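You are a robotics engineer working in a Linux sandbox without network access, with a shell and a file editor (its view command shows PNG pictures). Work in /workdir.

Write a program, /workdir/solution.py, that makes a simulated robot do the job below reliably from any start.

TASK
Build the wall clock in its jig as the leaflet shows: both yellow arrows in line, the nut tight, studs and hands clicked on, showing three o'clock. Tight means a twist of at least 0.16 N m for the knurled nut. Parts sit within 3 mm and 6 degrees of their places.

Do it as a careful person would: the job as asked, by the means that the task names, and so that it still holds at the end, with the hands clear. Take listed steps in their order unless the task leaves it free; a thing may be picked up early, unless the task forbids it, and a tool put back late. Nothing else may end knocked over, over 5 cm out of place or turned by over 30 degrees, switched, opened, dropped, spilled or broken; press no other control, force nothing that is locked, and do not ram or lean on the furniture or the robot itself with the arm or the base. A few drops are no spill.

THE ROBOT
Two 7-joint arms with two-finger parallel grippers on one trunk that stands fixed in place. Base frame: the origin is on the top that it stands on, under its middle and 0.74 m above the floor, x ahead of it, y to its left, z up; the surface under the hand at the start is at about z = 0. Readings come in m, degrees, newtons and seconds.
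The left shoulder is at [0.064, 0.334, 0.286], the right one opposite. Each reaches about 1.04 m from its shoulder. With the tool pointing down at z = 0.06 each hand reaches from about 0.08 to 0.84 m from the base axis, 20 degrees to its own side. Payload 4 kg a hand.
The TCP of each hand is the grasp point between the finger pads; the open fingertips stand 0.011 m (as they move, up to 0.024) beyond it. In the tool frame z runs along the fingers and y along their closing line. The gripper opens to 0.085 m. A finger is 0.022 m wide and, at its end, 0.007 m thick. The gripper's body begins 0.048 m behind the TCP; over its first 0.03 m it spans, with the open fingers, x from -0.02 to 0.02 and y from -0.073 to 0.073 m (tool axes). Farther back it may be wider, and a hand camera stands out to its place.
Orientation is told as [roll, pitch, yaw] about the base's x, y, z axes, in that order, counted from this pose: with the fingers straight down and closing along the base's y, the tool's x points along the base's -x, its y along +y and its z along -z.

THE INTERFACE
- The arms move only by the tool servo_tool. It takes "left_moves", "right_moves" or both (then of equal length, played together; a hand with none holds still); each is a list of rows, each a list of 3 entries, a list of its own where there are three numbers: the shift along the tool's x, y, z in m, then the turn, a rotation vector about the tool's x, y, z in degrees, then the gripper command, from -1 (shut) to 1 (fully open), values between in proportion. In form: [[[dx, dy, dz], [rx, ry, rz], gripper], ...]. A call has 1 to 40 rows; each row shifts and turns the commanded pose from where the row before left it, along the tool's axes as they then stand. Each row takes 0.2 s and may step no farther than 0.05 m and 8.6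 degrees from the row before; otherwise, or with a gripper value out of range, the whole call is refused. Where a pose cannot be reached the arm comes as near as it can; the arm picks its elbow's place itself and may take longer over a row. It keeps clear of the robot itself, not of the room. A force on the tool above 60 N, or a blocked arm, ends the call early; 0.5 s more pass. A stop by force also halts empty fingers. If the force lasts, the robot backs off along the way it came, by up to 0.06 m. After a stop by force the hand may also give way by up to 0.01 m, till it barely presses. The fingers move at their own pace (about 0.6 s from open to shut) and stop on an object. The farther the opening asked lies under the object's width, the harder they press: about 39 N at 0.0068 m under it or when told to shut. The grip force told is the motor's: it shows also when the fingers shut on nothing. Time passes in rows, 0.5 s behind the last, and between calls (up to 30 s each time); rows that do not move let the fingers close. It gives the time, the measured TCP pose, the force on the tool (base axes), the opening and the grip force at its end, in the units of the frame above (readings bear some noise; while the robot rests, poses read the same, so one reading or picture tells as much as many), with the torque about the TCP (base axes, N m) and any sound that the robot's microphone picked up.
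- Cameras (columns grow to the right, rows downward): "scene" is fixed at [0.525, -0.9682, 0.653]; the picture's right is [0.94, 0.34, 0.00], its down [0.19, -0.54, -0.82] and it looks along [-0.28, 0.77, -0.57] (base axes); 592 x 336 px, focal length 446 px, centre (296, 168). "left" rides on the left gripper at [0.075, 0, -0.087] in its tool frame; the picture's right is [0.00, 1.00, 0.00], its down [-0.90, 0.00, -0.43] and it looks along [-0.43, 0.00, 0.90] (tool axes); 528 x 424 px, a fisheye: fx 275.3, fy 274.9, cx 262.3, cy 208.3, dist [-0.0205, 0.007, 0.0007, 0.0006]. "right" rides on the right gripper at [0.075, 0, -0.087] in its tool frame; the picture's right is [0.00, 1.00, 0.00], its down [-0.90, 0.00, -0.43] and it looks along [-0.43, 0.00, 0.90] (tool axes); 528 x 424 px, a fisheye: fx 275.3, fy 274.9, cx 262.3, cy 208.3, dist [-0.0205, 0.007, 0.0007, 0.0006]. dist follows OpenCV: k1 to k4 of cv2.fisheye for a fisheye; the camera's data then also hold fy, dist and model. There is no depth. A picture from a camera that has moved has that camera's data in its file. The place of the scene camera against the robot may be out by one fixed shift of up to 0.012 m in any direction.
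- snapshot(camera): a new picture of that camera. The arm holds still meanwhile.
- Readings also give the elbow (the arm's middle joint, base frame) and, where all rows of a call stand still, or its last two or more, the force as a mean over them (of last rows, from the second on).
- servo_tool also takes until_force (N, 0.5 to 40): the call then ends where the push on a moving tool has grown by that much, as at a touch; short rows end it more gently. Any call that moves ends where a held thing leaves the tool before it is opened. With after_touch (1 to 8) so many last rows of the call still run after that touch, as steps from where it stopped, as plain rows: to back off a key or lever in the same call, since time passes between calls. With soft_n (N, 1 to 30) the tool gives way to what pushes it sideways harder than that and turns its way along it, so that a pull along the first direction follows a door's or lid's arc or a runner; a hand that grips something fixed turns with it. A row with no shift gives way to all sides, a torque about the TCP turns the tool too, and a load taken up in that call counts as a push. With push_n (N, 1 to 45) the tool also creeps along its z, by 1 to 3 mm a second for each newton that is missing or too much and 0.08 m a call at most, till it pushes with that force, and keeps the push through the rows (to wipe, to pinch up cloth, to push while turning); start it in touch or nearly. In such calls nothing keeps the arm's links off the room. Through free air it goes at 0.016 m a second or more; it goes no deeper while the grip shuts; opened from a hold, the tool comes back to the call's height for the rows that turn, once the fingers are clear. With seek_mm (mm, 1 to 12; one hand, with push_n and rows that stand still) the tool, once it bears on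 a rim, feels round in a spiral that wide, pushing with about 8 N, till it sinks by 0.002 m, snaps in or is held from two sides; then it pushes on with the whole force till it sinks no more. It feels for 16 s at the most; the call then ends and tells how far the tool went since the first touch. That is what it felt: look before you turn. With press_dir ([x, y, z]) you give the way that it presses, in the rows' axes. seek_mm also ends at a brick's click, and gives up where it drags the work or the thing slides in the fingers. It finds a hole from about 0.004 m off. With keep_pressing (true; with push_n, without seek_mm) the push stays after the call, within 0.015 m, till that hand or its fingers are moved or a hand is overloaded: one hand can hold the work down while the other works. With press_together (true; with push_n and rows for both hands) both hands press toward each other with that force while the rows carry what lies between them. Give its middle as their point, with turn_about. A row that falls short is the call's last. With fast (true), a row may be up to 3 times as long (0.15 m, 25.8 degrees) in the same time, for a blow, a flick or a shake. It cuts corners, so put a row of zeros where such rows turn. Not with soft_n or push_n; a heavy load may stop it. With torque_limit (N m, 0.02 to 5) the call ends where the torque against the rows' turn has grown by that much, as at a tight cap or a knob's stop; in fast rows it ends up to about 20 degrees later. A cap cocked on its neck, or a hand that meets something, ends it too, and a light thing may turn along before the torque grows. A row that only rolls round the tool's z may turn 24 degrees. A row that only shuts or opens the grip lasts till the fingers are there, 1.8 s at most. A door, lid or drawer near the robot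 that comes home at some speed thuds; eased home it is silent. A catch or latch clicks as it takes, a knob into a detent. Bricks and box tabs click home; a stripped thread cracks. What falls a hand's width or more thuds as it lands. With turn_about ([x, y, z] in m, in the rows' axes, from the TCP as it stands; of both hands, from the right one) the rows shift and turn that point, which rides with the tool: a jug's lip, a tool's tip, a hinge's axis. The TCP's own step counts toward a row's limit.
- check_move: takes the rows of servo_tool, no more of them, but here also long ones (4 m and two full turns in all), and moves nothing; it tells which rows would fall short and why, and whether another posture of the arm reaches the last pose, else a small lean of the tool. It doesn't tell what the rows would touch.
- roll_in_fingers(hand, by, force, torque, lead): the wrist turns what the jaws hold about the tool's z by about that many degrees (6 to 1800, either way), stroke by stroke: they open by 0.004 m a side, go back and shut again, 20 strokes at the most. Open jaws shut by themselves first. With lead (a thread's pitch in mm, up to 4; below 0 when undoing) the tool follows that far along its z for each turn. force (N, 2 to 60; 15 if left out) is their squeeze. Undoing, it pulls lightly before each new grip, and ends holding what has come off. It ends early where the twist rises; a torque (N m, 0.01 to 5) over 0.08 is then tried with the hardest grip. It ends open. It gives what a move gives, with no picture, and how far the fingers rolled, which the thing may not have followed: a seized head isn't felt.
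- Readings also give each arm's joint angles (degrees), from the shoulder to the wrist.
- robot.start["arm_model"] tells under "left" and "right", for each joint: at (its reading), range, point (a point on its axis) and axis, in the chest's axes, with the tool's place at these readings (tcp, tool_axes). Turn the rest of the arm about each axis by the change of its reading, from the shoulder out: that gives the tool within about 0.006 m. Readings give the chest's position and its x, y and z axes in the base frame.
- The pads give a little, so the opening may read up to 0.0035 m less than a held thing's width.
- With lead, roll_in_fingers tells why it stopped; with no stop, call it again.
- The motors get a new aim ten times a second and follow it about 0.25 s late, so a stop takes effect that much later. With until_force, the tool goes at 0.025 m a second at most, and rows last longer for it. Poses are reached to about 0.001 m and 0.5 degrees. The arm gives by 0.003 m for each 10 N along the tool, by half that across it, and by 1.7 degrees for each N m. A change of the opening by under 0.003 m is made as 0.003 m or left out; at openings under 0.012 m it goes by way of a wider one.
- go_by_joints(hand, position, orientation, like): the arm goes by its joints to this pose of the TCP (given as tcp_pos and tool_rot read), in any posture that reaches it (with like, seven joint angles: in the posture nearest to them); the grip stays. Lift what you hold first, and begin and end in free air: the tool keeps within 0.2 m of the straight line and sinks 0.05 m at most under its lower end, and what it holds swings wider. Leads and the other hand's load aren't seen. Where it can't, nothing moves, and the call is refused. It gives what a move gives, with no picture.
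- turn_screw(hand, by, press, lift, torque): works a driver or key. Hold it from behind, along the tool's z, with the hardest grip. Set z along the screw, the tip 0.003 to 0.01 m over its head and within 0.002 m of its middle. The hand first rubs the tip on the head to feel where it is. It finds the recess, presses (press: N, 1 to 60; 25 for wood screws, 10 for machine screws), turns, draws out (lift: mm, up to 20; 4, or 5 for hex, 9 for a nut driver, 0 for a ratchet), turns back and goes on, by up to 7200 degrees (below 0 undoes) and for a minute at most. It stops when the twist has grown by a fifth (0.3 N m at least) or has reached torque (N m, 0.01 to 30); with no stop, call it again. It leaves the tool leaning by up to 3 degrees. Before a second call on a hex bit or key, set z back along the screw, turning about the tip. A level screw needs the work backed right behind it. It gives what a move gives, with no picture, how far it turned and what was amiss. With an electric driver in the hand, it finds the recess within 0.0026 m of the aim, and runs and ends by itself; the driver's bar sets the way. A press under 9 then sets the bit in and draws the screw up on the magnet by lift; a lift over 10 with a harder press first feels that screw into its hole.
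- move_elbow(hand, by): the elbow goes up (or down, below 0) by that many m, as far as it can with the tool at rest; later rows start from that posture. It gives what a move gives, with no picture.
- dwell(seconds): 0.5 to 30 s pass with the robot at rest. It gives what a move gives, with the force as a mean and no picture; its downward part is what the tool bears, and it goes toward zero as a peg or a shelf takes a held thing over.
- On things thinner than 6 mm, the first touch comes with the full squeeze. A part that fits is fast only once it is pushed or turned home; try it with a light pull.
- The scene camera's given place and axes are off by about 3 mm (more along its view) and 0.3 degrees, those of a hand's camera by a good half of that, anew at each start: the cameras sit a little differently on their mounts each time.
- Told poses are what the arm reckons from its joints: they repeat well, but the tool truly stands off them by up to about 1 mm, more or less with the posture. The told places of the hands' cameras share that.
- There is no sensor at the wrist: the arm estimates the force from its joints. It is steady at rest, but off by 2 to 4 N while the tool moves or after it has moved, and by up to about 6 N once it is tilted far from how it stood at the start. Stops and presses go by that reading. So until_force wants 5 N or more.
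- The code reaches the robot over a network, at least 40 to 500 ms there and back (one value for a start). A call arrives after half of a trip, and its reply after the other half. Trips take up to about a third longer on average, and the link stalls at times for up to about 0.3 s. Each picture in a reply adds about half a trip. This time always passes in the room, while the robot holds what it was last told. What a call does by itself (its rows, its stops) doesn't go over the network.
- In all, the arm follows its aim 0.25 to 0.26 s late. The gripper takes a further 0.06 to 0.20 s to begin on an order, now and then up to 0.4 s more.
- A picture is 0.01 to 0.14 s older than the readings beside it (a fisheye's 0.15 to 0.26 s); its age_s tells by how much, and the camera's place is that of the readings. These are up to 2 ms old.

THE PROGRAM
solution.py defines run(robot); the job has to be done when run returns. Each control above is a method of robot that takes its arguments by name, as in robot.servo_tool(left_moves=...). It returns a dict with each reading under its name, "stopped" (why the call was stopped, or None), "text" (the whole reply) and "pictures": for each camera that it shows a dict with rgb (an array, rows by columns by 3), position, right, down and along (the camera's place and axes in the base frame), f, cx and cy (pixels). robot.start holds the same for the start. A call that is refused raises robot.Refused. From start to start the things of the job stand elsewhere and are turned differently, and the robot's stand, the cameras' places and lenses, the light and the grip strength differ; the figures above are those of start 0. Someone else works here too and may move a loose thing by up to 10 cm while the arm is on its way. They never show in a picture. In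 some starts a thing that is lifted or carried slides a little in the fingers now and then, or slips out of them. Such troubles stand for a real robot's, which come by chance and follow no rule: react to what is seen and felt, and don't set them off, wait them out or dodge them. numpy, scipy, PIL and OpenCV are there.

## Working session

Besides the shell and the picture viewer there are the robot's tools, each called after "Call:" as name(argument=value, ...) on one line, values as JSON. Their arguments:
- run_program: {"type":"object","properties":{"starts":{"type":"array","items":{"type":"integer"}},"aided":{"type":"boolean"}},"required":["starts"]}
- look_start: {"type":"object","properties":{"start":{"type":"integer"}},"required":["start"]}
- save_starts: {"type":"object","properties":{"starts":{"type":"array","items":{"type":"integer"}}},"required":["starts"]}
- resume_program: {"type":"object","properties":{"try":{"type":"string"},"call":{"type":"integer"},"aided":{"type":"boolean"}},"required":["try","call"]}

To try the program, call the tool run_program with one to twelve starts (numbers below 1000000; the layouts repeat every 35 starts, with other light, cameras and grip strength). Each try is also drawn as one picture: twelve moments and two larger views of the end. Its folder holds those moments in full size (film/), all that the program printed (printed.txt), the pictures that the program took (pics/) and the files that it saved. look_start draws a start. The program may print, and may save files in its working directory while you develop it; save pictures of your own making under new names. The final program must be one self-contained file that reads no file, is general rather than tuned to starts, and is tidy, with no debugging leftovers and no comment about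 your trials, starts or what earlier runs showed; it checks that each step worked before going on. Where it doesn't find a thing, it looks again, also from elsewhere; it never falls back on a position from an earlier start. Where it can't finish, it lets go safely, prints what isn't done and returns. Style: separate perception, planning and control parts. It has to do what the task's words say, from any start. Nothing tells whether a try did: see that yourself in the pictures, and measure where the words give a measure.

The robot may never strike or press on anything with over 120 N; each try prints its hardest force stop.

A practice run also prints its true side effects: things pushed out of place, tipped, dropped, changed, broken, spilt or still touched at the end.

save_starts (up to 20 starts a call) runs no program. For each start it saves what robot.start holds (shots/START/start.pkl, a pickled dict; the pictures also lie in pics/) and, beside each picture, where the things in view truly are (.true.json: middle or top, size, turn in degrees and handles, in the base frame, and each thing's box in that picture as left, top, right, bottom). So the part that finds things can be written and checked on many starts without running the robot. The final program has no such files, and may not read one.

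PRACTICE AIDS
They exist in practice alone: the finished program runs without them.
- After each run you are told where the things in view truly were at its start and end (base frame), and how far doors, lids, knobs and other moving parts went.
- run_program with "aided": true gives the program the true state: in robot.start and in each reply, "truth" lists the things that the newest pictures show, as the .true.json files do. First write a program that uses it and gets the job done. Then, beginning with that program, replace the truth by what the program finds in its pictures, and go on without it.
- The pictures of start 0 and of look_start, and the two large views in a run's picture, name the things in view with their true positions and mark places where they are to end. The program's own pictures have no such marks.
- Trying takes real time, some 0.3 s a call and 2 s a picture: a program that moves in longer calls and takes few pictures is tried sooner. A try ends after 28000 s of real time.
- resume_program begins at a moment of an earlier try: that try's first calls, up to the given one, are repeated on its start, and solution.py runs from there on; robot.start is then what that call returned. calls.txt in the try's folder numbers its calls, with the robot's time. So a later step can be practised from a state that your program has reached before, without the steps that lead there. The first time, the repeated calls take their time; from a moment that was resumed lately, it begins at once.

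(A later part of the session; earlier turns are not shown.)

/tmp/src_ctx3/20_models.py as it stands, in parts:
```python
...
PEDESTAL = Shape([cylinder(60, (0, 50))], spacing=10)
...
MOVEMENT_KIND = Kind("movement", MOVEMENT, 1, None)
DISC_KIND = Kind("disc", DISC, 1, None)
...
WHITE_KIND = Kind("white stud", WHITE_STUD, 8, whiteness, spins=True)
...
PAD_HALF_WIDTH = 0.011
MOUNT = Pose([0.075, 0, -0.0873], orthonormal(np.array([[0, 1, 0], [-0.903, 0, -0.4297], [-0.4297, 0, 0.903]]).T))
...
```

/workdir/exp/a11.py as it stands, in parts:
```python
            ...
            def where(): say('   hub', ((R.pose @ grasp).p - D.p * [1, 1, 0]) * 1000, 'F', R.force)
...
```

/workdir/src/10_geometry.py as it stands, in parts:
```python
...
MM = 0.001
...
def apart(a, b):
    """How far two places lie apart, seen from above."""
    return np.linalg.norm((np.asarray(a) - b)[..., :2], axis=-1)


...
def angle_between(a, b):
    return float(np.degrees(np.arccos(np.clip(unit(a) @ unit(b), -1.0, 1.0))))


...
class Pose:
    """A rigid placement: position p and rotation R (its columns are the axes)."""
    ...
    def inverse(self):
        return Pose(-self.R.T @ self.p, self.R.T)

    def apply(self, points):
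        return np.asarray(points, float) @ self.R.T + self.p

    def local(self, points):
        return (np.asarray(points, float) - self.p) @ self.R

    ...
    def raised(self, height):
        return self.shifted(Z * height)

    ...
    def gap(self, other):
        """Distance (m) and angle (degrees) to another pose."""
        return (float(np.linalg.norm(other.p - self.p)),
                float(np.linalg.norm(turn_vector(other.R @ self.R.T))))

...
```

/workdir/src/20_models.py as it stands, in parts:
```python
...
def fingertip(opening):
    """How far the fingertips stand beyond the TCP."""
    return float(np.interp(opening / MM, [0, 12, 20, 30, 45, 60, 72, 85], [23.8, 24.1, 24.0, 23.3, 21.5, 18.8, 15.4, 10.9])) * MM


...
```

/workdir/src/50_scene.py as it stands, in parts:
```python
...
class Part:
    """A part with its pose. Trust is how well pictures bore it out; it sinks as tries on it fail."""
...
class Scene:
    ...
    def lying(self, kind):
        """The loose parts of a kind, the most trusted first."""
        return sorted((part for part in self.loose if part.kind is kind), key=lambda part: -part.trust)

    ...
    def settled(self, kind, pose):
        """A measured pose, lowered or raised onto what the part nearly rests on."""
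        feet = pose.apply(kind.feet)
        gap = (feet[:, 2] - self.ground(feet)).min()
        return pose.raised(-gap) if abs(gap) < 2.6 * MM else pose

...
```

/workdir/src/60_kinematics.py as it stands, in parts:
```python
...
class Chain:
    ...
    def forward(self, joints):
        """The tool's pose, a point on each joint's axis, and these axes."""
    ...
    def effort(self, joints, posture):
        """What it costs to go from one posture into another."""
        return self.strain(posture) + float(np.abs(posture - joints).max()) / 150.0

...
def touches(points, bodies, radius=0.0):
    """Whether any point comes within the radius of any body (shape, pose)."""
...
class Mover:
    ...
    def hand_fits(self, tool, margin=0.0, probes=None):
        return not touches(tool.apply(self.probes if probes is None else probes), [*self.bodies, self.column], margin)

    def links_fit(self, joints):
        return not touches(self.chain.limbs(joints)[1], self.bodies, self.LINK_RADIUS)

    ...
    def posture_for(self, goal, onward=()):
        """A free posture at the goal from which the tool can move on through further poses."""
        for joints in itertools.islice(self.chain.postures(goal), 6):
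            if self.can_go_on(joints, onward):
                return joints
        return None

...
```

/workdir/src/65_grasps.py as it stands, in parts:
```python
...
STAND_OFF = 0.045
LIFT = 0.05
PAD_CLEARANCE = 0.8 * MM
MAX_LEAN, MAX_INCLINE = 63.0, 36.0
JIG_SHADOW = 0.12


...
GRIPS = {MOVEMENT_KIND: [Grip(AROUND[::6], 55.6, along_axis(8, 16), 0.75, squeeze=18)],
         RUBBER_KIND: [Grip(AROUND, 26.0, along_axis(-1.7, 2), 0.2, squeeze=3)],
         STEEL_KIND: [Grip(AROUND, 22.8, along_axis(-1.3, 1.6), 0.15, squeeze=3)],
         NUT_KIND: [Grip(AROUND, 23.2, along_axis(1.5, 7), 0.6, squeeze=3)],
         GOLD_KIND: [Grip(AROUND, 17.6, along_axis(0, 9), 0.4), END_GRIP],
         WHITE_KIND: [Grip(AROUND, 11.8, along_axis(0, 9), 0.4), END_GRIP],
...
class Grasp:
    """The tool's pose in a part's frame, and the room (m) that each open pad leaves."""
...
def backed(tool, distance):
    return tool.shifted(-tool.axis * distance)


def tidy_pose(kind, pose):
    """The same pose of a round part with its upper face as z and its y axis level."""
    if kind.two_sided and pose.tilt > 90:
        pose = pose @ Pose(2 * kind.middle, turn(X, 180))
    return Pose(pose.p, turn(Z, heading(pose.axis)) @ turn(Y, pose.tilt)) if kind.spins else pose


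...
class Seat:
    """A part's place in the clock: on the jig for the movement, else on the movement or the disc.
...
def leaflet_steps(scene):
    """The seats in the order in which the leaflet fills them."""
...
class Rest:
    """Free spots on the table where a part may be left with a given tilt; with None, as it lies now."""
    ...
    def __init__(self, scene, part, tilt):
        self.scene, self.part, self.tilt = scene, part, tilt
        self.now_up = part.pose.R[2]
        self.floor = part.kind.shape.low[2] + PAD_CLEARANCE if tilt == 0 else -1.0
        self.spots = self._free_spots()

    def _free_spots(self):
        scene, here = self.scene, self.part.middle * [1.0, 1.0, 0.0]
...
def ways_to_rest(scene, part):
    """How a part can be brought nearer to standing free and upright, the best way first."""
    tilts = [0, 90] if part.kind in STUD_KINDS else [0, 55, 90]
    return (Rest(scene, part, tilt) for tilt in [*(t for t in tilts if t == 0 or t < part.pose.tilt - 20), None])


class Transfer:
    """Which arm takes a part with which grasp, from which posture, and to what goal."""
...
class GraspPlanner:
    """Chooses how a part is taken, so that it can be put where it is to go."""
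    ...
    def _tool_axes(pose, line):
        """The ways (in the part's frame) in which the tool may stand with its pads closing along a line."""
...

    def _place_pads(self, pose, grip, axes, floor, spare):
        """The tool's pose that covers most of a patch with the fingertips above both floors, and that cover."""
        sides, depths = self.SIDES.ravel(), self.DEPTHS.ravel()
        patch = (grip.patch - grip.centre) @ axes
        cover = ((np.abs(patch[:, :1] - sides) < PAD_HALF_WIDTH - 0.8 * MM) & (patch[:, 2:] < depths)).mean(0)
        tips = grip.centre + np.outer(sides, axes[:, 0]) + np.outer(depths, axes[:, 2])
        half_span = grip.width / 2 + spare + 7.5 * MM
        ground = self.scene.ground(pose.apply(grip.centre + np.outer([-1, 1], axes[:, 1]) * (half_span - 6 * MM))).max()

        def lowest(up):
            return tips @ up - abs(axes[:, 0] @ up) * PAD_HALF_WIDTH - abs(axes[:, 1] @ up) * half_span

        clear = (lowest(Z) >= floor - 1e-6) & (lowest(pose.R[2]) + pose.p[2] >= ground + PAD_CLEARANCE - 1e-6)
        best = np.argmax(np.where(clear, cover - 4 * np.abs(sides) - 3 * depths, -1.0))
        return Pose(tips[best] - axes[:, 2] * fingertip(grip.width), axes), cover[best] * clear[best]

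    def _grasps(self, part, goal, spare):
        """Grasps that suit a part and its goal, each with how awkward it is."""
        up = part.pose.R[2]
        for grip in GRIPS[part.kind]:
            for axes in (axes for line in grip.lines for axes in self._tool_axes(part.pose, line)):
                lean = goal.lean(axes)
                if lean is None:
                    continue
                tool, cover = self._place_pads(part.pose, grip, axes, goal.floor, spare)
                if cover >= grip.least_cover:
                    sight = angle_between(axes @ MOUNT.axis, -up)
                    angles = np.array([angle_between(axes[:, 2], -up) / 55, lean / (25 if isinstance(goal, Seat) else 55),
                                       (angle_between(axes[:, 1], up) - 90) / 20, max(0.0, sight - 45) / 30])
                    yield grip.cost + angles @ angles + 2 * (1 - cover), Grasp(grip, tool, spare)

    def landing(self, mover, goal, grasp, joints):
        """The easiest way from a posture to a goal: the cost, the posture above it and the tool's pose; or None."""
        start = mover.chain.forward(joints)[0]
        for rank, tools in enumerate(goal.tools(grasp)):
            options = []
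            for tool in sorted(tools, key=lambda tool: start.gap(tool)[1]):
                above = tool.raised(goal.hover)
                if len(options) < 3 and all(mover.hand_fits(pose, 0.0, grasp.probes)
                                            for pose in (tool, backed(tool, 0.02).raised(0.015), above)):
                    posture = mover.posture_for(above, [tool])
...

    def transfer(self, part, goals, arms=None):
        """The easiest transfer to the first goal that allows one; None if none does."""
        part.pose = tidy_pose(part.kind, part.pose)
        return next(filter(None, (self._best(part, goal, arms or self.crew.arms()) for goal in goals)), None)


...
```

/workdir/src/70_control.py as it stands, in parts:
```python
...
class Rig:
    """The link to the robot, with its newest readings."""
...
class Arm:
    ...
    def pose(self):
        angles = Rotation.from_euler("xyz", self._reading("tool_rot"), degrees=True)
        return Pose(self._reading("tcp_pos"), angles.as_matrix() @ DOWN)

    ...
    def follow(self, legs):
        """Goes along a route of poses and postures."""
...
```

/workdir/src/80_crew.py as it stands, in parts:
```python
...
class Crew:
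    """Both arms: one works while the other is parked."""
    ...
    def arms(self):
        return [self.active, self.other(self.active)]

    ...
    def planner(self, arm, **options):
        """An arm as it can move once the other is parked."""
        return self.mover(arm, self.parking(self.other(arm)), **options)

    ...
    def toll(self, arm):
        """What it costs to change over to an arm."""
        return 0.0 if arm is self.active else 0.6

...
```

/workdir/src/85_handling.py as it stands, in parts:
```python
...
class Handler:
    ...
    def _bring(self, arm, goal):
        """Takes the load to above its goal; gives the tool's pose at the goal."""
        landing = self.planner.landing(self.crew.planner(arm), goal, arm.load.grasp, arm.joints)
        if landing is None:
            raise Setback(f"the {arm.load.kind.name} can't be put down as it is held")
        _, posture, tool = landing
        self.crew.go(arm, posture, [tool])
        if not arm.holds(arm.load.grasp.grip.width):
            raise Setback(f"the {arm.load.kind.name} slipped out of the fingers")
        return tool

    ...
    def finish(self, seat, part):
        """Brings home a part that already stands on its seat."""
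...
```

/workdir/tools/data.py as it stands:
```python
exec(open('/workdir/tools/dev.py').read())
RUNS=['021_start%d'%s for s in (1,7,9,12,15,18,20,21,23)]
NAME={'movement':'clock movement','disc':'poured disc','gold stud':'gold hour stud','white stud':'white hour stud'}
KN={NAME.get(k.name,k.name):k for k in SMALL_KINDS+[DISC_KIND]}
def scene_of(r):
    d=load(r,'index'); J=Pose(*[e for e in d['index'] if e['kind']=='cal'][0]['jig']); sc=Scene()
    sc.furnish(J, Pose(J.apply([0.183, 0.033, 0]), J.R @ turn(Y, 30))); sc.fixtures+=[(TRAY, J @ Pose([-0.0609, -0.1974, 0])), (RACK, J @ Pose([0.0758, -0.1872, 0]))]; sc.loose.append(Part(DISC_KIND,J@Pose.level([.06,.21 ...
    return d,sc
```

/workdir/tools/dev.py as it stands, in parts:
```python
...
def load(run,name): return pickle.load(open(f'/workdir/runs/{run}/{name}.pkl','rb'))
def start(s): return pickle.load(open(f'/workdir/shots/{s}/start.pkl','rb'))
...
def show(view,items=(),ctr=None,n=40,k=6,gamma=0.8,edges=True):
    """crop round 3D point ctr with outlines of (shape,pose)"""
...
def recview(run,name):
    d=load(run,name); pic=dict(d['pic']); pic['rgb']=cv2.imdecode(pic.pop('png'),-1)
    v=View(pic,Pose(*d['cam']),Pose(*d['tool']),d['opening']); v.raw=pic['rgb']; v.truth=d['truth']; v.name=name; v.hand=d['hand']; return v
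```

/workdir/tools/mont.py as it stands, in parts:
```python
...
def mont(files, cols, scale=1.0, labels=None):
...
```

```bash
cd /workdir && cat > /tmp/h.py <<'EOF'
exec(open('/workdir/tools/data.py').read())
for f in sorted(glob.glob('/workdir/src/[7-9]*.py')): exec(compile(open(f).read(),f,'exec'))
out={**pickle.load(open('/tmp/t10_0.pkl','rb')),**pickle.load(open('/tmp/t10_1.pkl','rb'))}; KK={k.name:k for k in KN.values()}
class R: pass
def setup(r):
    d,sc=scene_of(r); robot=R(); robot.start=start(int(r[9:])); crew=Crew(Rig(robot),sc); pl=GraspPlanner(crew)
    sc.fixtures.append((PEDESTAL,Pose(sc.loose[0].pose.p*[1,1,0])))
    sc.loose+=[Part(KK[n],Pose(p,Rr),tr) for n,p,Rr,tr in out[r][0]]
    return d,sc,crew,pl
def why(pl,part,goal):
    crew=pl.crew; part.pose=tidy_pose(part.kind,part.pose)
    for spare in (6,2):
        gs=list(pl._grasps(part,goal,spare*MM)); st={}
        for arm in crew.arms():
            m=crew.planner(arm,but=part)
            for c,g in gs:
                tool=part.pose@g.tool
                way = [*(backed(tool, back * MM) for back in (0, 1.5, 8, 18, 30, 45)), tool.raised(0.02), tool.raised(LIFT)]
                bad=[i for i,p in enumerate(way) if not m.hand_fits(p,0.0,g.probes)]
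                if bad:
                    pts=way[bad[0]].apply(g.probes); k='fit%d:%s'%(bad[0],[i for i,b in enumerate(m.bodies) if touches(pts,[b])])
                else:
                    q=m.posture_for(backed(tool,STAND_OFF),[tool,tool.raised(LIFT)])
                    k='noq' if q is None else 'ok' if pl.landing(m,goal,g,q) else 'noland'
                st[arm.hand[0]+k]=st.get(arm.hand[0]+k,0)+1
        print('  spare',spare,len(gs),st)
EOF
cat > /tmp/t21.py <<'EOF'
exec(open('/tmp/h.py').read())
for r in ('021_start1','021_start20','021_start23'):
    d,sc,crew,pl=setup(r); p=sc.lying(MOVEMENT_KIND)[0]; print(r,p.pose.p*1000,p.pose.yaw,p.pose.tilt); why(pl,p,leaflet_steps(sc)[0])
    for p in sc.lying(WHITE_KIND):
        print(' white',(p.pose.p*1000).round(1),'tilt %.0f'%p.pose.tilt); why(pl,p,Rest(sc,p,0))
EOF
OMP_NUM_THREADS=1 timeout 550 python3 /tmp/t21.py
```

```text
021_start1 [110.8179065  -83.23431173  -1.19498249] -147.47090003211332 0.0075423076244384366
  spare 6 4 {'lfit0:[3]': 3, 'lfit0:[3, 4]': 1, 'rfit0:[3]': 3, 'rfit0:[3, 4]': 1}
  spare 2 4 {'lfit0:[3]': 3, 'lfit0:[3, 4]': 1, 'rfit0:[3]': 3, 'rfit0:[3, 4]': 1}
 white [440.  -68.3   6. ] tilt 90
  spare 6 6 {'lfit0:[7]': 5, 'lfit0:[0, 7, 11, 12]': 1, 'rfit0:[7]': 5, 'rfit0:[0, 7, 11, 12]': 1}
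  spare 2 6 {'lfit0:[7]': 5, 'lfit0:[0, 7, 11, 12]': 1, 'rfit0:[7]': 5, 'rfit0:[0, 7, 11, 12]': 1}
 white [ 464.  -503.6    6. ] tilt 90
  spare 6 6 {'lnoq': 5, 'lfit0:[0, 14]': 1, 'rnoland': 1, 'rok': 4, 'rfit0:[0, 14]': 1}
  spare 2 6 {'lnoq': 5, 'lfit0:[0, 14]': 1, 'rnoland': 1, 'rok': 4, 'rfit0:[0, 14]': 1}
 white [ 236.6 -265.4    6. ] tilt 90
  spare 6 6 {'lfit3:[6]': 1, 'lfit0:[6]': 4, 'lfit0:[0, 6]': 1, 'rfit3:[6]': 1, 'rfit0:[6]': 4, 'rfit0:[0, 6]': 1}
  spare 2 6 {'lfit3:[6]': 1, 'lfit0:[6]': 4, 'lfit0:[0, 6]': 1, 'rfit3:[6]': 1, 'rfit0:[6]': 4, 'rfit0:[0, 6]': 1}
 white [ 401.2 -209.5    8.7] tilt 110
  spare 6 0 {}
  spare 2 0 {}
 white [ 266.  -418.9    6. ] tilt 90
  spare 6 6 {'lnoland': 1, 'lok': 4, 'lfit0:[0]': 1, 'rnoq': 5, 'rfit0:[0]': 1}
  spare 2 6 {'lnoland': 1, 'lok': 4, 'lfit0:[0]': 1, 'rnoq': 5, 'rfit0:[0]': 1}
 white [ 324.7 -364.6    6. ] tilt 90
  spare 6 6 {'lnoq': 5, 'lfit0:[0]': 1, 'rnoq': 5, 'rfit0:[0]': 1}
  spare 2 6 {'lnoq': 5, 'lfit0:[0]': 1, 'rnoq': 5, 'rfit0:[0]': 1}
 white [350.9  12.1   6. ] tilt 90
  spare 6 6 {'lfit0:[1]': 5, 'lfit0:[0, 1]': 1, 'rfit0:[1]': 5, 'rfit0:[0, 1]': 1}
  spare 2 6 {'lfit0:[1]': 5, 'lfit0:[0, 1]': 1, 'rfit0:[1]': 5, 'rfit0:[0, 1]': 1}
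021_start20 [ 116.38422654 -196.00111121   -1.18056099] -101.54947689814942 0.03134195416076163
  spare 6 4 {'lnoq': 3, 'lfit0:[6]': 1, 'rnoq': 2, 'rfit5:[]': 1, 'rfit0:[6]': 1}
  spare 2 4 {'lnoq': 3, 'lfit0:[6]': 1, 'rnoq': 2, 'rfit5:[]': 1, 'rfit0:[6]': 1}
 white [ 307.2 -247.5    6. ] tilt 90
  spare 6 6 {'lnoq': 4, 'lfit0:[8, 17, 21]': 1, 'lfit0:[0, 8, 17, 21]': 1, 'rnoland': 1, 'rok': 3, 'rfit0:[8, 17, 21]': 1, 'rfit0:[0, 8, 17, 21]': 1}
  spare 2 6 {'lnoq': 4, 'lfit0:[8, 17, 21]': 1, 'lfit0:[0, 8, 17, 21]': 1, 'rnoland': 1, 'rok': 3, 'rfit0:[8, 17, 21]': 1, 'rfit0:[0, 8, 17, 21]': 1}
 white [ 218.5 -248.4    5.9] tilt 84
  spare 6 6 {'lfit0:[6]': 5, 'lfit0:[0, 6]': 1, 'rfit0:[6]': 5, 'rfit0:[0, 6]': 1}
  spare 2 6 {'lfit0:[6]': 5, 'lfit0:[0, 6]': 1, 'rfit0:[6]': 5, 'rfit0:[0, 6]': 1}
 white [318.2   7.4   6. ] tilt 90
  spare 6 6 {'lnoland': 1, 'lfit0:[7]': 3, 'lok': 1, 'lfit0:[0, 7]': 1, 'rnoland': 1, 'rfit0:[7]': 3, 'rok': 1, 'rfit0:[0, 7]': 1}
  spare 2 6 {'lnoland': 1, 'lfit0:[7]': 3, 'lok': 1, 'lfit0:[0, 7]': 1, 'rnoland': 1, 'rfit0:[7]': 3, 'rok': 1, 'rfit0:[0, 7]': 1}
 white [ 180.8 -141.2    6. ] tilt 90
  spare 6 6 {'lnoland': 1, 'lfit0:[7]': 1, 'lfit0:[7, 11, 12]': 2, 'lok': 1, 'lfit0:[0, 7, 11, 12]': 1, 'rnoland': 1, 'rfit0:[7]': 1, 'rfit0:[7, 11, 12]': 2, 'rok': 1, 'rfit0:[0, 7, 11, 12]': 1}
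  spare 2 6 {'lnoland': 1, 'lfit0:[7]': 1, 'lfit0:[7, 11, 12]': 2, 'lok': 1, 'lfit0:[0, 7, 11, 12]': 1, 'rnoland': 1, 'rfit0:[7]': 1, 'rfit0:[7, 11, 12]': 2, 'rok': 1, 'rfit0:[0, 7, 11, 12]': 1}
 white [ 284.5 -367.9    6. ] tilt 90
  spare 6 6 {'lnoq': 5, 'lfit0:[0]': 1, 'rnoq': 5, 'rfit0:[0]': 1}
  spare 2 6 {'lnoq': 5, 'lfit0:[0]': 1, 'rnoq': 5, 'rfit0:[0]': 1}
 white [388.3  47.8   5.9] tilt 84
  spare 6 6 {'lnoland': 1, 'lfit0:[7]': 3, 'lok': 1, 'lfit0:[0, 7]': 1, 'rnoland': 1, 'rfit0:[7]': 3, 'rok': 1, 'rfit0:[0, 7]': 1}
  spare 2 6 {'lnoland': 1, 'lfit0:[7]': 3, 'lok': 1, 'lfit0:[0, 7]': 1, 'rnoland': 1, 'rfit0:[7]': 3, 'rok': 1, 'rfit0:[0, 7]': 1}
 white [ 461.3 -477.2    6. ] tilt 90
  spare 6 6 {'lnoq': 5, 'lfit0:[0]': 1, 'rnoland': 1, 'rok': 4, 'rfit0:[0]': 1}
  spare 2 6 {'lnoq': 5, 'lfit0:[0]': 1, 'rnoland': 1, 'rok': 4, 'rfit0:[0]': 1}
021_start23 [  94.8516552  -207.69254506   -1.18736195] 120.19967759306259 0.02387201597736656
  spare 6 4 {'lfit0:[6]': 2, 'lnoq': 2, 'rfit0:[6]': 2, 'rfit0:[]': 2}
  spare 2 4 {'lfit0:[6]': 2, 'lnoq': 2, 'rfit0:[6]': 2, 'rfit0:[]': 2}
 white [ 227.9 -173.    10.2] tilt 166
  spare 6 0 {}
  spare 2 0 {}
 white [ 206.2 -301.4    6. ] tilt 90
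  spare 6 6 {'lnoq': 5, 'lfit0:[0]': 1, 'rnoq': 2, 'rok': 3, 'rfit0:[0]': 1}
  spare 2 6 {'lnoq': 5, 'lfit0:[0]': 1, 'rnoq': 2, 'rok': 3, 'rfit0:[0]': 1}
 white [249.5 -82.5  14.3] tilt 90
  spare 6 10 {'lfit0:[7, 11, 12]': 6, 'lfit0:[7]': 1, 'lfit0:[0, 1, 7, 11, 12]': 1, 'lfit0:[0, 7, 11, 12]': 1, 'lfit0:[0, 7]': 1, 'rfit0:[7, 11, 12]': 6, 'rfit0:[7]': 1, 'rfit0:[0, 1, 7, 11, 12]': 1, 'rfit0:[0, 7, 11, 12]': 1, 'rfit0:[0, 7]': 1}
  spare 2 10 {'lfit0:[7, 11, 12]': 6, 'lfit0:[7]': 1, 'lfit0:[0, 1, 7, 11, 12]': 1, 'lfit0:[0, 7, 11, 12]': 1, 'lfit0:[0, 7]': 1, 'rfit0:[7, 11, 12]': 6, 'rfit0:[7]': 1, 'rfit0:[0, 1, 7, 11, 12]': 1, 'rfit0:[0, 7, 11, 12]': 1, 'rfit0:[0, 7]': 1}
 white [461.8 -34.3   6. ] tilt 90
  spare 6 6 {'lfit0:[1]': 5, 'lfit0:[0, 1]': 1, 'rfit0:[1]': 5, 'rfit0:[0, 1]': 1}
  spare 2 6 {'lfit0:[1]': 5, 'lfit0:[0, 1]': 1, 'rfit0:[1]': 5, 'rfit0:[0, 1]': 1}
 white [ 146.4 -102.7    5.9] tilt 89
  spare 6 6 {'lnoq': 1, 'lfit3:[6]': 1, 'lfit0:[6, 27]': 1, 'lfit4:[6]': 1, 'lfit0:[6]': 1, 'lfit0:[0, 6, 27]': 1, 'rnoq': 1, 'rfit3:[6]': 1, 'rfit0:[6, 27]': 1, 'rfit4:[6]': 1, 'rfit0:[6]': 1, 'rfit0:[0, 6, 27]': 1}
  spare 2 6 {'lnoq': 1, 'lfit3:[6]': 1, 'lfit0:[6, 27]': 1, 'lfit4:[6]': 1, 'lfit0:[6]': 1, 'lfit0:[0, 6, 27]': 1, 'rnoq': 1, 'rfit3:[6]': 1, 'rfit0:[6, 27]': 1, 'rfit4:[6]': 1, 'rfit0:[6]': 1, 'rfit0:[0, 6, 27]': 1}
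 white [ 571.4 -389.4    6. ] tilt 90
  spare 6 6 {'lnoq': 5, 'lfit0:[0]': 1, 'rnoland': 1, 'rnoq': 3, 'rok': 1, 'rfit0:[0]': 1}
  spare 2 6 {'lnoq': 5, 'lfit0:[0]': 1, 'rnoland': 1, 'rnoq': 3, 'rok': 1, 'rfit0:[0]': 1}
 white [ 392.  -183.4   25.7] tilt 31
  spare 6 180 {'lnoq': 88, 'lfit0:[7]': 17, 'lfit0:[9]': 3, 'lfit0:[0, 9]': 1, 'lfit0:[15]': 6, 'lfit0:[7, 8, 15, 19]': 1, 'lfit0:[7, 8]': 2, 'lok': 43, 'lnoland': 5, 'lfit0:[8, 9]': 2, 'lfit0:[0, 7]': 1, 'lfit0:[0, 7, 8, 15, 19, 21]': 1, 'lfit0:[0, 7, 8]': 1, 'lfit0:[0, 7, 8, 19]': 1, 'lfit0:[0, 8]': 2, 'lfit0:[0, 8, 15]': 1, 'lfit0:[0, 8, 14]': 1, 'lfit0:[0, 8, 9]': 3, 'lfit0:[0, 9, 15]': 1, 'rok': 124, 'rnoq': 6, 'rfit0:[7]': 17, 'rfit0:[9]': 3, 'rfit0:[0, 9]': 1, 'rfit0:[15]': 6, 'rnoland': 6, 'rfit0:[7, 8, 15, 19]': 1, 'rfit0:[7, 8]': 2, 'rfit0:[8, 9]': 2, 'rfit0:[0, 7]': 1, 'rfit0:[0, 7, 8, 15, 19, 21]': 1, 'rfit0:[0, 7, 8]': 1, 'rfit0:[0, 7, 8, 19]': 1, 'rfit0:[0, 8]': 2, 'rfit0:[0, 8, 15]': 1, 'rfit0:[0, 8, 14]': 1, 'rfit0:[0, 8, 9]': 3, 'rfit0:[0, 9, 15]': 1}
  spare 2 180 {'lnoq': 88, 'lfit0:[7]': 17, 'lfit0:[9]': 3, 'lfit0:[0, 9]': 1, 'lfit0:[15]': 6, 'lfit0:[7, 8, 15, 19]': 1, 'lfit0:[7, 8]': 1, 'lok': 43, 'lnoland': 5, 'lfit0:[8]': 1, 'lfit0:[8, 9]': 2, 'lfit0:[0, 7]': 1, 'lfit0:[0, 7, 8, 15, 19, 21]': 1, 'lfit0:[0, 7, 8]': 1, 'lfit0:[0, 8, 19]': 1, 'lfit0:[0, 8]': 2, 'lfit0:[0, 8, 15]': 1, 'lfit0:[0, 8, 14]': 1, 'lfit0:[0, 8, 9]': 3, 'lfit0:[0, 9, 15]': 1, 'rok': 124, 'rnoq': 6, 'rfit0:[7]': 17, 'rfit0:[9]': 3, 'rfit0:[0, 9]': 1, 'rfit0:[15]': 6, 'rnoland': 6, 'rfit0:[7, 8, 15, 19]': 1, 'rfit0:[7, 8]': 1, 'rfit0:[8]': 1, 'rfit0:[8, 9]': 2, 'rfit0:[0, 7]': 1, 'rfit0:[0, 7, 8, 15, 19, 21]': 1, 'rfit0:[0, 7, 8]': 1, 'rfit0:[0, 8, 19]': 1, 'rfit0:[0, 8]': 2, 'rfit0:[0, 8, 15]': 1, 'rfit0:[0, 8, 14]': 1, 'rfit0:[0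, 8, 9]': 3, 'rfit0:[0, 9, 15]': 1}
```

```bash
cd /workdir && python3 - <<'EOF'
p='/workdir/src/65_grasps.py'; s=open(p).read()
a=s.index('    def _place_pads('); b=s.index('    def transfer(')
s=s[:a]+'''    def _place_pads(self, pose, grip, axes, floor, spare):
        """Tool poses that cover enough of a patch with the fingertips above both floors, each with its cost.

        The first covers it best; the others keep the pads as far to either side as will do.
        """
        sides, depths = self.SIDES.ravel(), self.DEPTHS.ravel()
        patch = (grip.patch - grip.centre) @ axes
        cover = ((np.abs(patch[:, :1] - sides) < PAD_HALF_WIDTH - 0.8 * MM) & (patch[:, 2:] < depths)).mean(0)
        tips = grip.centre + np.outer(sides, axes[:, 0]) + np.outer(depths, axes[:, 2])
        half_span = grip.width / 2 + spare + 7.5 * MM
        ground = self.scene.ground(pose.apply(grip.centre + np.outer([-1, 1], axes[:, 1]) * (half_span - 6 * MM))).max()

        def lowest(up):
            return tips @ up - abs(axes[:, 0] @ up) * PAD_HALF_WIDTH - abs(axes[:, 1] @ up) * half_span

        good = ((lowest(Z) >= floor - 1e-6) & (lowest(pose.R[2]) + pose.p[2] >= ground + PAD_CLEARANCE - 1e-6)
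                & (cover >= grip.least_cover))
        chosen = []
        for aside in (0.0, 7 * MM, -7 * MM) if good.any() else ():
            best = np.argmax(np.where(good, cover - (40 if aside else 4) * np.abs(sides - aside) - 3 * depths, -9.0))
            if all(abs(sides[best] - sides[other]) > 2.5 * MM for other in chosen):
                chosen.append(best)
        return [(2 * (1 - cover[best]) + (best != chosen[0]), Pose(tips[best] - axes[:, 2] * fingertip(grip.width), axes))
                for best in chosen]

    def _grasps(self, part, goal, spare):
        """Grasps that suit a part and its goal, each with how awkward it is."""
        up = part.pose.R[2]
        for grip in GRIPS[part.kind]:
            for axes in (axes for line in grip.lines for axes in self._tool_axes(part.pose, line)):
                lean = goal.lean(axes)
                if lean is None:
                    continue
                sight = angle_between(axes @ MOUNT.axis, -up)
                angles = np.array([angle_between(axes[:, 2], -up) / 55, lean / (25 if isinstance(goal, Seat) else 55),
                                   (angle_between(axes[:, 1], up) - 90) / 20, max(0.0, sight - 45) / 30])
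                for cost, tool in self._place_pads(part.pose, grip, axes, goal.floor, spare):
                    yield grip.cost + angles @ angles + cost, Grasp(grip, tool, spare)

    @staticmethod
    def approach(mover, part, grasp):
        """The posture from which a grasp can be made and the part lifted without touching anything; or None."""
        tool = part.pose @ grasp.tool
        way = [*(backed(tool, back * MM) for back in (0, 1.5, 8, 18, 30, 45)), tool.raised(0.02), tool.raised(LIFT)]
        if not all(mover.hand_fits(pose, 0.0, grasp.probes) for pose in way):
            return None
        posture = mover.posture_for(backed(tool, STAND_OFF), [tool, tool.raised(LIFT)])
        return posture if posture is not None and mover.links_fit(mover.chain.follow(posture, [tool])[-1]) else None

    def can_go_on(self, part):
        """Whether a hand could take a part as it lies and bring it nearer to its seat."""
        part.pose = tidy_pose(part.kind, part.pose)
        movers = [self.crew.planner(arm) for arm in self.crew.arms()]
        goal = Seat(self.scene, part.kind, Z * 0) if part.pose.tilt < 20 else list(ways_to_rest(self.scene, part))[-2]
        return any(self.approach(mover, part, grasp) is not None
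                   for cost, grasp in self._grasps(part, goal, 6 * MM) if cost < 3.5 for mover in movers)

    @staticmethod
    def landing(mover, goal, grasp, joints, useful=lambda tool: True):
        """The easiest way from a posture to a goal: the cost, the posture above it and the tool's pose; or None."""
        start = mover.chain.forward(joints)[0]
        for rank, tools in enumerate(goal.tools(grasp)):
            options = []
            for tool in sorted(tools, key=lambda tool: start.gap(tool)[1]):
                above = tool.raised(goal.hover)
                if len(options) < 3 and all(mover.hand_fits(pose, 0.0, grasp.probes)
                                            for pose in (tool, backed(tool, 0.02).raised(0.015), above)):
                    posture = mover.posture_for(above, [tool])
                    if posture is not None and useful(tool):
                        options.append((mover.chain.effort(joints, posture) + 0.05 * rank, posture, tool))
            if options:
                return min(options, key=lambda option: option[0])
        return None

    def _best(self, part, goal, arms):
        options = [(cost + toll, grasp) for spare, toll in ((6 * MM, 0.0), (3.5 * MM, 0.6), (2 * MM, 1.6))
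                   for cost, grasp in self._grasps(part, goal, spare)]
        best = None
        for arm in arms:
            mover, tried = self.crew.planner(arm, but=part), 0
            for cost, grasp in sorted(options, key=lambda o: o[0] + arm.pose.gap(part.pose @ o[1].tool)[1] / 600):
                if tried == 8 or (best and cost + self.crew.toll(arm) + 0.15 > best.cost):
                    continue
                posture = self.approach(mover, part, grasp)
                if posture is None:
                    continue
                tried += 1
                landing = self.landing(mover, goal, grasp, posture)
                if landing and (not best or cost + self.crew.effort(arm, posture) + landing[0] < best.cost):
                    best = Transfer(part, grasp, goal, arm, posture, cost + self.crew.effort(arm, posture) + landing[0])
        return best

'''+s[b:]
s=s.replace('''        self.spots = self._free_spots()

    def _free_spots(self):''','''
    @functools.cached_property
    def spots(self):''')
open(p,'w').write(s)
p='/workdir/src/85_handling.py'; s=open(p).read()
s=s.replace('''        landing = self.planner.landing(self.crew.planner(arm), goal, arm.load.grasp, arm.joints)
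        if landing is None:''','''        def useful(tool):
            return self.planner.can_go_on(Part(arm.load.kind, tool @ arm.load.pose))

        query = self.crew.planner(arm), goal, arm.load.grasp, arm.joints
        landing = isinstance(goal, Rest) and self.planner.landing(*query, useful) or self.planner.landing(*query)
        if landing is None:''')
open(p,'w').write(s)
EOF
cat > /tmp/t22.py <<'EOF'
# planning-only simulation of the whole job on the scenes of run 021
exec(open('/tmp/h.py').read())
for r in RUNS[int(sys.argv[1])::2]:
    d,sc,crew,pl=setup(r); o=[]; t0=time.time()
    def move(p,tr):
        q=crew.planner(tr.arm,but=p),tr.goal,tr.grasp,tr.posture; sc.loose.remove(p); t=time.time()
        l=pl.landing(*q,lambda tool: pl.can_go_on(Part(p.kind,tool@tr.grasp.tool.inverse()))); u=l is not None
        l=l or pl.landing(*q)
        n=Part(p.kind,l[2]@tr.grasp.tool.inverse(),p.trust); n.pose=sc.settled(n.kind,n.pose); sc.loose.append(n)
        return '%s%d>%s%s%.1f%s(%.0fs)'%(p.kind.name[:2],p.pose.tilt,tr.goal.tilt,tr.arm.hand[0],tr.cost,'' if u else '!',time.time()-t)
    for p in list(sc.loose):
        if p.kind not in (MOVEMENT_KIND,DISC_KIND) and apart(p.middle,sc.jig.p)<JIG_SHADOW:
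            tr=pl.transfer(p,ways_to_rest(sc,p))
            o.append('J:'+(move(p,tr) if tr else 'STUCK %s %s %d'%(p.kind.name,(sc.jig.local(p.middle)*1000).round(),p.pose.tilt)))
    for seat in leaflet_steps(sc):
        if seat.kind is DISC_KIND: sc.loose.remove(sc.lying(DISC_KIND)[0]); sc.built.append(Part(seat.kind,seat.pose)); continue
        for k in range(5):
            parts=sc.lying(seat.kind)
            if not parts: break
            p=parts[0]; tr=pl.transfer(p,[seat])
            if tr: o.append('%s%.1f'%(tr.arm.hand[0],tr.cost)); break
            tr=pl.transfer(p,ways_to_rest(sc,p))
            if not tr: o.append('STUCK %s %s %d'%(p.kind.name,(sc.jig.local(p.middle)*1000).round(),p.pose.tilt)); break
            o.append(move(p,tr))
        else: o.append('LOOP')
        if parts: sc.loose.remove(sc.lying(seat.kind)[0] if p not in sc.loose else p)
        sc.built.append(Part(seat.kind,seat.pose))
    print(r[9:],' '.join(o),'%.0fs'%(time.time()-t0),flush=True)
EOF
export OMP_NUM_THREADS=1; (timeout 560 python3 /tmp/t22.py 0 > /tmp/o0 2>&1 & timeout 560 python3 /tmp/t22.py 1 > /tmp/o1 2>&1; wait); cat /tmp/o0 /tmp/o1
```

```text
1 J:wh110>90r6.0(0s) l3.6 l0.6 l0.9 r1.7 r1.6 r1.5 l1.1 wh89>Nonel1.7(2s) wh89>0l5.1(0s) l1.1 wh89>0r4.0(0s) r1.7 wh90>Nonel0.3(0s) wh90>0l5.4(0s) l1.0 wh89>0r5.4(0s) l0.9 wh90>0l4.0(0s) l1.5 wh90>Nonel1.2(0s) wh90>0r4.8(0s) l1.2 wh89>Nonel1.8(1s) wh89>0l5.1(0s) l1.1 l0.7 l1.1 40s
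9 mo0>0r3.3(0s) r2.0 r0.6 r0.7 r1.2 r1.0 l5.6 r1.1 r2.4 wh90>Noner2.7(0s) wh90>0r4.5(0s) r1.2 wh94>Noner0.6(1s) wh94>0r4.0(0s) r1.1 wh84>Noner3.1(1s) wh84>0l4.2(0s) r2.2 wh89>Noner1.5(0s) wh89>0l4.6(0s) r2.2 wh84>Noner1.1(1s) wh84>0l4.2(0s) r1.5 wh90>Noner2.0(0s) wh90>0r4.6(0s) r1.5 r1.0 r2.0 37s
15 l1.6 l0.6 l0.9 l2.9 r3.1 l1.4 r2.3 wh90>Nonel0.5(1s) wh90>Nonel0.9(1s) wh90>0l5.1(0s) l1.2 wh85>0r4.9(0s) r1.8 wh90>Nonel0.4(1s) wh90>Nonel0.9(1s) wh90>0l5.1(0s) l1.3 wh82>Nonel0.4(0s) wh82>0l4.5(0s) l1.0 wh90>0r5.3(0s) r2.2 wh89>Noner1.4(1s) wh89>Nonel0.9(1s) wh89>0l5.1(0s) l1.1 wh90>0r5.5(0s) r2.1 l1.6 STUCK minute hand [  -1. -188.   20.] 38 49s
20 mo0>0l0.7(0s) l2.0 l0.6 l0.9 r1.2 go165>Nonel1.6(1s) go165>90l3.1(0s) go89>Nonel0.4(0s) go89>Nonel0.7(0s) go89>Nonel0.7(0s) LOOP l0.9 l0.9 wh90>0r6.0(0s) l0.9 wh84>Nonel0.6(1s) wh84>0r4.2(0s) l0.9 wh89>Nonel2.6(0s) wh89>0l4.8(0s) l1.1 wh89>Nonel1.6(0s) wh89>Nonel0.7(1s) wh89>0l5.1(0s) l1.3 wh90>Nonel0.6(1s) wh90>0r6.4(0s) l1.1 wh84>Nonel2.0(1s) wh84>0l4.7(0s) l1.1 wh89>0r3.9(0s) r1.9 STUCK hour hand [ -41. -174.   21.] 45 mi89>Nonel2.6(0s) mi89>55l2.4!(1s) mi55>Nonel5.7!(1s) mi54>Nonel6.1!(1s) mi54>Nonel5.9!(1s) LOOP 53s
23 J:go0>0l1.9(0s) J:wh30>0l1.4(0s) J:wh165>90l4.9(0s) J:wh90>Nonel1.5(1s) mo0>0l2.0(2s) r1.5 l0.5 l0.8 r1.3 go7>0l1.7(0s) l3.6 l1.0 l1.0 wh89>Nonel0.5(0s) wh89>Nonel0.5(0s) wh89>Nonel0.4(0s) wh89>Nonel0.6(0s) wh89>Nonel0.6(0s) LOOP wh90>0r6.0(0s) l0.9 wh90>Nonel1.1(0s) wh90>0l4.8(0s) l1.0 wh89>Nonel0.5(1s) wh89>Nonel0.9(1s) wh89>0l5.1(0s) l1.3 wh88>Nonel0.9(1s) wh88>0l4.9(0s) l1.1 wh89>0r5.7(0s) r2.0 l0.9 l0.6 mi0>0l0.6(0s) l0.9 54s
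7 J:wh90>Nonel1.6(1s) l0.9 l0.6 l0.9 l1.1 r1.6 l1.4 l3.4 wh90>0l3.9(0s) l1.4 wh90>0l4.2(0s) l0.9 wh90>Nonel0.4(1s) wh90>0l4.4(0s) l0.9 wh89>0l3.6(1s) l1.6 wh80>Nonel1.6(1s) wh80>0r4.2(0s) l0.9 wh87>Nonel0.5(1s) wh87>0l4.7(0s) l0.9 l0.6 l0.9 32s
12 J:wh162>90r3.9(0s) J:wh90>Nonel0.7(0s) mo0>0l1.1(0s) l1.3 l0.5 l0.6 l1.5 l1.1 r1.8 r7.3 wh92>Nonel1.9(1s) wh92>0l5.2(0s) l1.1 wh90>0l4.6(0s) l0.9 wh89>0l4.5(0s) l0.9 wh90>0l5.4(0s) l1.0 wh90>0r4.8(0s) r2.1 wh89>Nonel2.0(0s) wh89>Nonel1.0(1s) wh89>Nonel0.5(1s) wh89>Nonel0.4(1s) wh89>Nonel0.6(1s) LOOP l0.6 l1.6 36s
18 J:go179>Nonel2.9(0s) l1.3 l0.6 l0.9 r1.2 go171>90r4.7(1s) go89>0l4.1(0s) l1.0 r1.6 go179>90l4.1(0s) go89>0r4.6(0s) l0.9 r1.8 wh90>Nonel0.4(0s) wh90>Nonel0.4(0s) wh90>Nonel0.8(1s) wh90>0l5.1(0s) l1.2 wh98>Nonel1.8(1s) wh98>0l5.8(0s) l1.1 wh77>0r4.1(0s) l1.4 wh90>Nonel0.5(1s) wh90>Nonel0.9(1s) wh90>0l5.1(0s) l1.3 wh90>0l5.3(0s) l1.2 wh90>Nonel1.7(1s) wh90>0r5.5(0s) l1.1 wh90>0l5.7(0s) l1.0 l1.1 l0.9 50s
21 J:STUCK white stud [-7. 61. 11.] 87 r2.2 r0.8 r0.9 r1.3 r1.2 STUCK gold stud [-72. 137.   8.] 10 r2.3 r1.3 wh90>Noner3.4(0s) wh90>0r4.4(0s) r1.0 wh90>0r4.2(0s) r1.0 wh89>Noner0.5(1s) wh89>0r5.2(0s) r1.1 STUCK white stud [-7. 61. 11.] 87 wh89>Noner0.6(1s) wh89>0r5.2(0s) r1.1 wh90>0l5.2(0s) r1.2 r1.1 r3.0 31s
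```

```bash
cd /workdir && python3 - <<'EOF'
p='/workdir/src/65_grasps.py'; s=open(p).read()
a=s.index('    def can_go_on('); b=s.index('    @staticmethod\n    def landing(')
s=s[:a]+'''    def can_go_on(self, part):
        """Whether a hand could take a part as it lies and bring it nearer to its seat."""
        part.pose = tidy_pose(part.kind, part.pose)
        goal = Seat(self.scene, part.kind, Z * 0) if part.pose.tilt < 20 else list(ways_to_rest(self.scene, part))[-2]
        movers = [self.crew.planner(arm) for arm in self.crew.arms()]
        approaches = ((mover, grasp, self.approach(mover, part, grasp))
                      for _, grasp in self._grasps(part, goal, 6 * MM) for mover in movers)
        return any(isinstance(goal, Seat) or self.landing(mover, goal, grasp, posture)
                   for mover, grasp, posture in approaches if posture is not None)

'''+s[b:]
open(p,'w').write(s)
p='/workdir/src/85_handling.py'; s=open(p).read()
s=s.replace('''            return self.planner.can_go_on(Part(arm.load.kind, tool @ arm.load.pose))
''','''            return goal.tilt == TOPPLING or self.planner.can_go_on(Part(arm.load.kind, tool @ arm.load.pose))
''')
open(p,'w').write(s)
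p='/workdir/src/65_grasps.py'; s=open(p).read()
s=s.replace("[0, 55, 90]","[0, TOPPLING, 90]").replace("JIG_SHADOW = 0.12\n","TOPPLING = 55\nJIG_SHADOW = 0.12\n")
open(p,'w').write(s)
EOF
cat > /tmp/t23.py <<'EOF'
exec(open('/tmp/h.py').read())
ims=[]
for r,loc in (('021_start21',(-7,61,11)),('021_start21',(-72,137,8)),('021_start15',(-1,-188,20)),('021_start20',(-41,-174,21))):
    d,sc,crew,pl=setup(r); c=sc.jig.apply(np.array(loc)*MM); p=min(sc.loose,key=lambda p:np.linalg.norm(p.middle-c))
    print(r,p.kind.name,(p.pose.p*1000).round(1),(sc.jig.R.T@p.pose.R).round(2).tolist(),[t for t in d['known'] if np.linalg.norm(t['centre']-c)<.03 and KN[t['name']] is p.kind]); why(pl,p,Rest(sc,p,None))
    e=min((e for e in d['index'] if e['kind']=='close'),key=lambda e:np.linalg.norm(e['thing']['centre']-c))
    for x in e['views']: ims.append(show(recview(r,x),[(p.kind.shape,p.pose,p.kind.finish.tint)],c,n=60,k=3))
cv2.imwrite('v/a.png',mont(ims,4,1))
EOF
OMP_NUM_THREADS=1 timeout 550 python3 /tmp/t23.py
```

```text
021_start21 white stud [231.4 240.3  11.1] [[-0.05, -0.06, -1.0], [-0.03, -1.0, 0.06], [-1.0, 0.03, 0.05]] [{'name': 'white hour stud', 'centre': [0.23, 0.241, 0.012], 'size': [0.012, 0.012, 0.016], 'yaw': -4.0, 'tilt': 90, 'foot_top_z': [0.006, 0.018]}]
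  spare 6 68 {'rfit0:[7]': 42, 'rfit0:[5, 7]': 7, 'rfit0:[7, 11, 12]': 11, 'rfit0:[0, 7, 11, 12]': 1, 'rfit0:[0, 5, 7]': 1, 'rfit0:[7, 10, 11, 12]': 4, 'rfit0:[0, 7]': 1, 'rfit0:[0, 7, 10, 11, 12]': 1, 'lfit0:[7]': 42, 'lfit0:[5, 7]': 7, 'lfit0:[7, 11, 12]': 11, 'lfit0:[0, 7, 11, 12]': 1, 'lfit0:[0, 5, 7]': 1, 'lfit0:[7, 10, 11, 12]': 4, 'lfit0:[0, 7]': 1, 'lfit0:[0, 7, 10, 11, 12]': 1}
  spare 2 80 {'rfit0:[7]': 48, 'rfit0:[5, 7]': 7, 'rfit0:[7, 11, 12]': 16, 'rfit0:[0, 7, 11, 12]': 1, 'rfit0:[0, 5, 7]': 1, 'rfit0:[5, 7, 11, 12]': 1, 'rfit0:[7, 10, 11, 12]': 4, 'rfit0:[0, 7]': 1, 'rfit0:[0, 7, 10, 11, 12]': 1, 'lfit0:[7]': 48, 'lfit0:[5, 7]': 7, 'lfit0:[7, 11, 12]': 16, 'lfit0:[0, 7, 11, 12]': 1, 'lfit0:[0, 5, 7]': 1, 'lfit0:[5, 7, 11, 12]': 1, 'lfit0:[7, 10, 11, 12]': 4, 'lfit0:[0, 7]': 1, 'lfit0:[0, 7, 10, 11, 12]': 1}
021_start21 gold stud [165.4 316.4   6.7] [[0.26, -0.96, 0.02], [0.95, 0.26, 0.19], [-0.18, -0.03, 0.98]] [{'name': 'gold hour stud', 'centre': [0.165, 0.318, 0.008], 'size': [0.018, 0.018, 0.016], 'yaw': 83.0, 'tilt': 0, 'foot_top_z': [0.0, 0.016]}]
  spare 6 442 {'rfit0:[5]': 182, 'rfit0:[5, 11, 12]': 120, 'rfit0:[10, 11, 12]': 27, 'rfit0:[0, 5]': 8, 'rfit0:[0, 5, 7]': 5, 'rfit0:[11, 12]': 32, 'rfit0:[5, 7]': 14, 'rfit0:[5, 10, 11, 12]': 4, 'rfit0:[0, 7]': 5, 'rfit0:[7]': 9, 'rfit0:[7, 11, 12]': 11, 'rfit0:[0, 7, 11, 12]': 2, 'rfit0:[7, 10, 11, 12]': 3, 'rfit0:[0, 7, 10, 11, 12, 25]': 1, 'rnoq': 4, 'rfit0:[0, 10, 11, 12, 25]': 1, 'rfit0:[0, 10, 11, 12]': 8, 'rfit0:[0, 5, 10, 11, 12]': 2, 'rfit0:[0, 5, 11, 12]': 4, 'lfit0:[5]': 182, 'lfit0:[5, 11, 12]': 120, 'lfit0:[10, 11, 12]': 27, 'lfit0:[0, 5]': 8, 'lfit0:[0, 5, 7]': 5, 'lfit0:[11, 12]': 32, 'lfit0:[5, 7]': 14, 'lfit0:[5, 10, 11, 12]': 4, 'lfit0:[0, 7]': 5, 'lfit0:[7]': 9, 'lfit0:[7, 11, 12]': 11,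 'lfit0:[0, 7, 11, 12]': 2, 'lfit0:[7, 10, 11, 12]': 3, 'lfit0:[0, 7, 10, 11, 12, 25]': 1, 'lfit4:[]': 2, 'lfit0:[0, 10, 11, 12, 25]': 1, 'lfit7:[]': 1, 'lfit0:[0, 10, 11, 12]': 8, 'lfit5:[]': 1, 'lfit0:[0, 5, 10, 11, 12]': 2, 'lfit0:[0, 5, 11, 12]': 4}
  spare 2 478 {'rfit0:[5]': 196, 'rfit0:[5, 11, 12]': 124, 'rfit0:[11, 12]': 34, 'rfit0:[10, 11, 12]': 35, 'rfit0:[0, 5]': 10, 'rfit0:[0, 5, 7]': 5, 'rfit0:[5, 7]': 14, 'rfit0:[5, 10, 11, 12]': 4, 'rfit0:[0, 7]': 5, 'rfit0:[7]': 9, 'rfit0:[7, 11, 12]': 15, 'rfit0:[0, 7, 11, 12]': 3, 'rfit0:[7, 10, 11, 12]': 3, 'rfit0:[0, 7, 10, 11, 12, 25]': 1, 'rnoq': 4, 'rfit0:[0, 10, 11, 12, 25]': 1, 'rfit0:[0, 10, 11, 12]': 9, 'rfit0:[0, 5, 10, 11, 12]': 2, 'rfit0:[0, 5, 11, 12]': 4, 'lfit0:[5]': 196, 'lfit0:[5, 11, 12]': 124, 'lfit0:[11, 12]': 34, 'lfit0:[10, 11, 12]': 35, 'lfit0:[0, 5]': 10, 'lfit0:[0, 5, 7]': 5, 'lfit0:[5, 7]': 14, 'lfit0:[5, 10, 11, 12]': 4, 'lfit0:[0, 7]': 5, 'lfit0:[7]': 9, 'lfit0:[7, 11, 12]': 15, 'lfit0:[0, 7, 11, 12]': 3, 'lfit0:[7, 10, 11, 12]': 3, 'lfit0:[0, 7, 10, 11, 12, 25]': 1, 'lfit4:[]': 2, 'lfit0:[0, 10, 11, 12, 25]': 1, 'lfit7:[]': 1, 'lfit0:[0, 10, 11, 12]': 9, 'lfit5:[]': 1, 'lfit0:[0, 5, 10, 11, 12]': 2, 'lfit0:[0, 5, 11, 12]': 4}
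021_start15 minute hand [ 433.  -244.3   12.4] [[0.05, 0.79, 0.61], [-0.99, -0.05, 0.15], [0.15, -0.61, 0.78]] [{'name': 'minute hand', 'centre': [0.455, -0.262, 0.02], 'size': [0.014, 0.073, 0.007], 'yaw': -139.0, 'tilt': 42, 'foot_top_z': [0.007, 0.032]}]
  spare 6 0 {}
  spare 2 0 {}
021_start20 hour hand [ 402.1 -272.    13. ] [[0.05, 0.74, 0.67], [-0.96, -0.14, 0.22], [0.26, -0.66, 0.7]] [{'name': 'hour hand', 'centre': [0.418, -0.283, 0.02], 'size': [0.054, 0.014, 0.007], 'yaw': -43.0, 'tilt': 51, 'foot_top_z': [0.006, 0.035]}]
  spare 6 0 {}
  spare 2 0 {}
```

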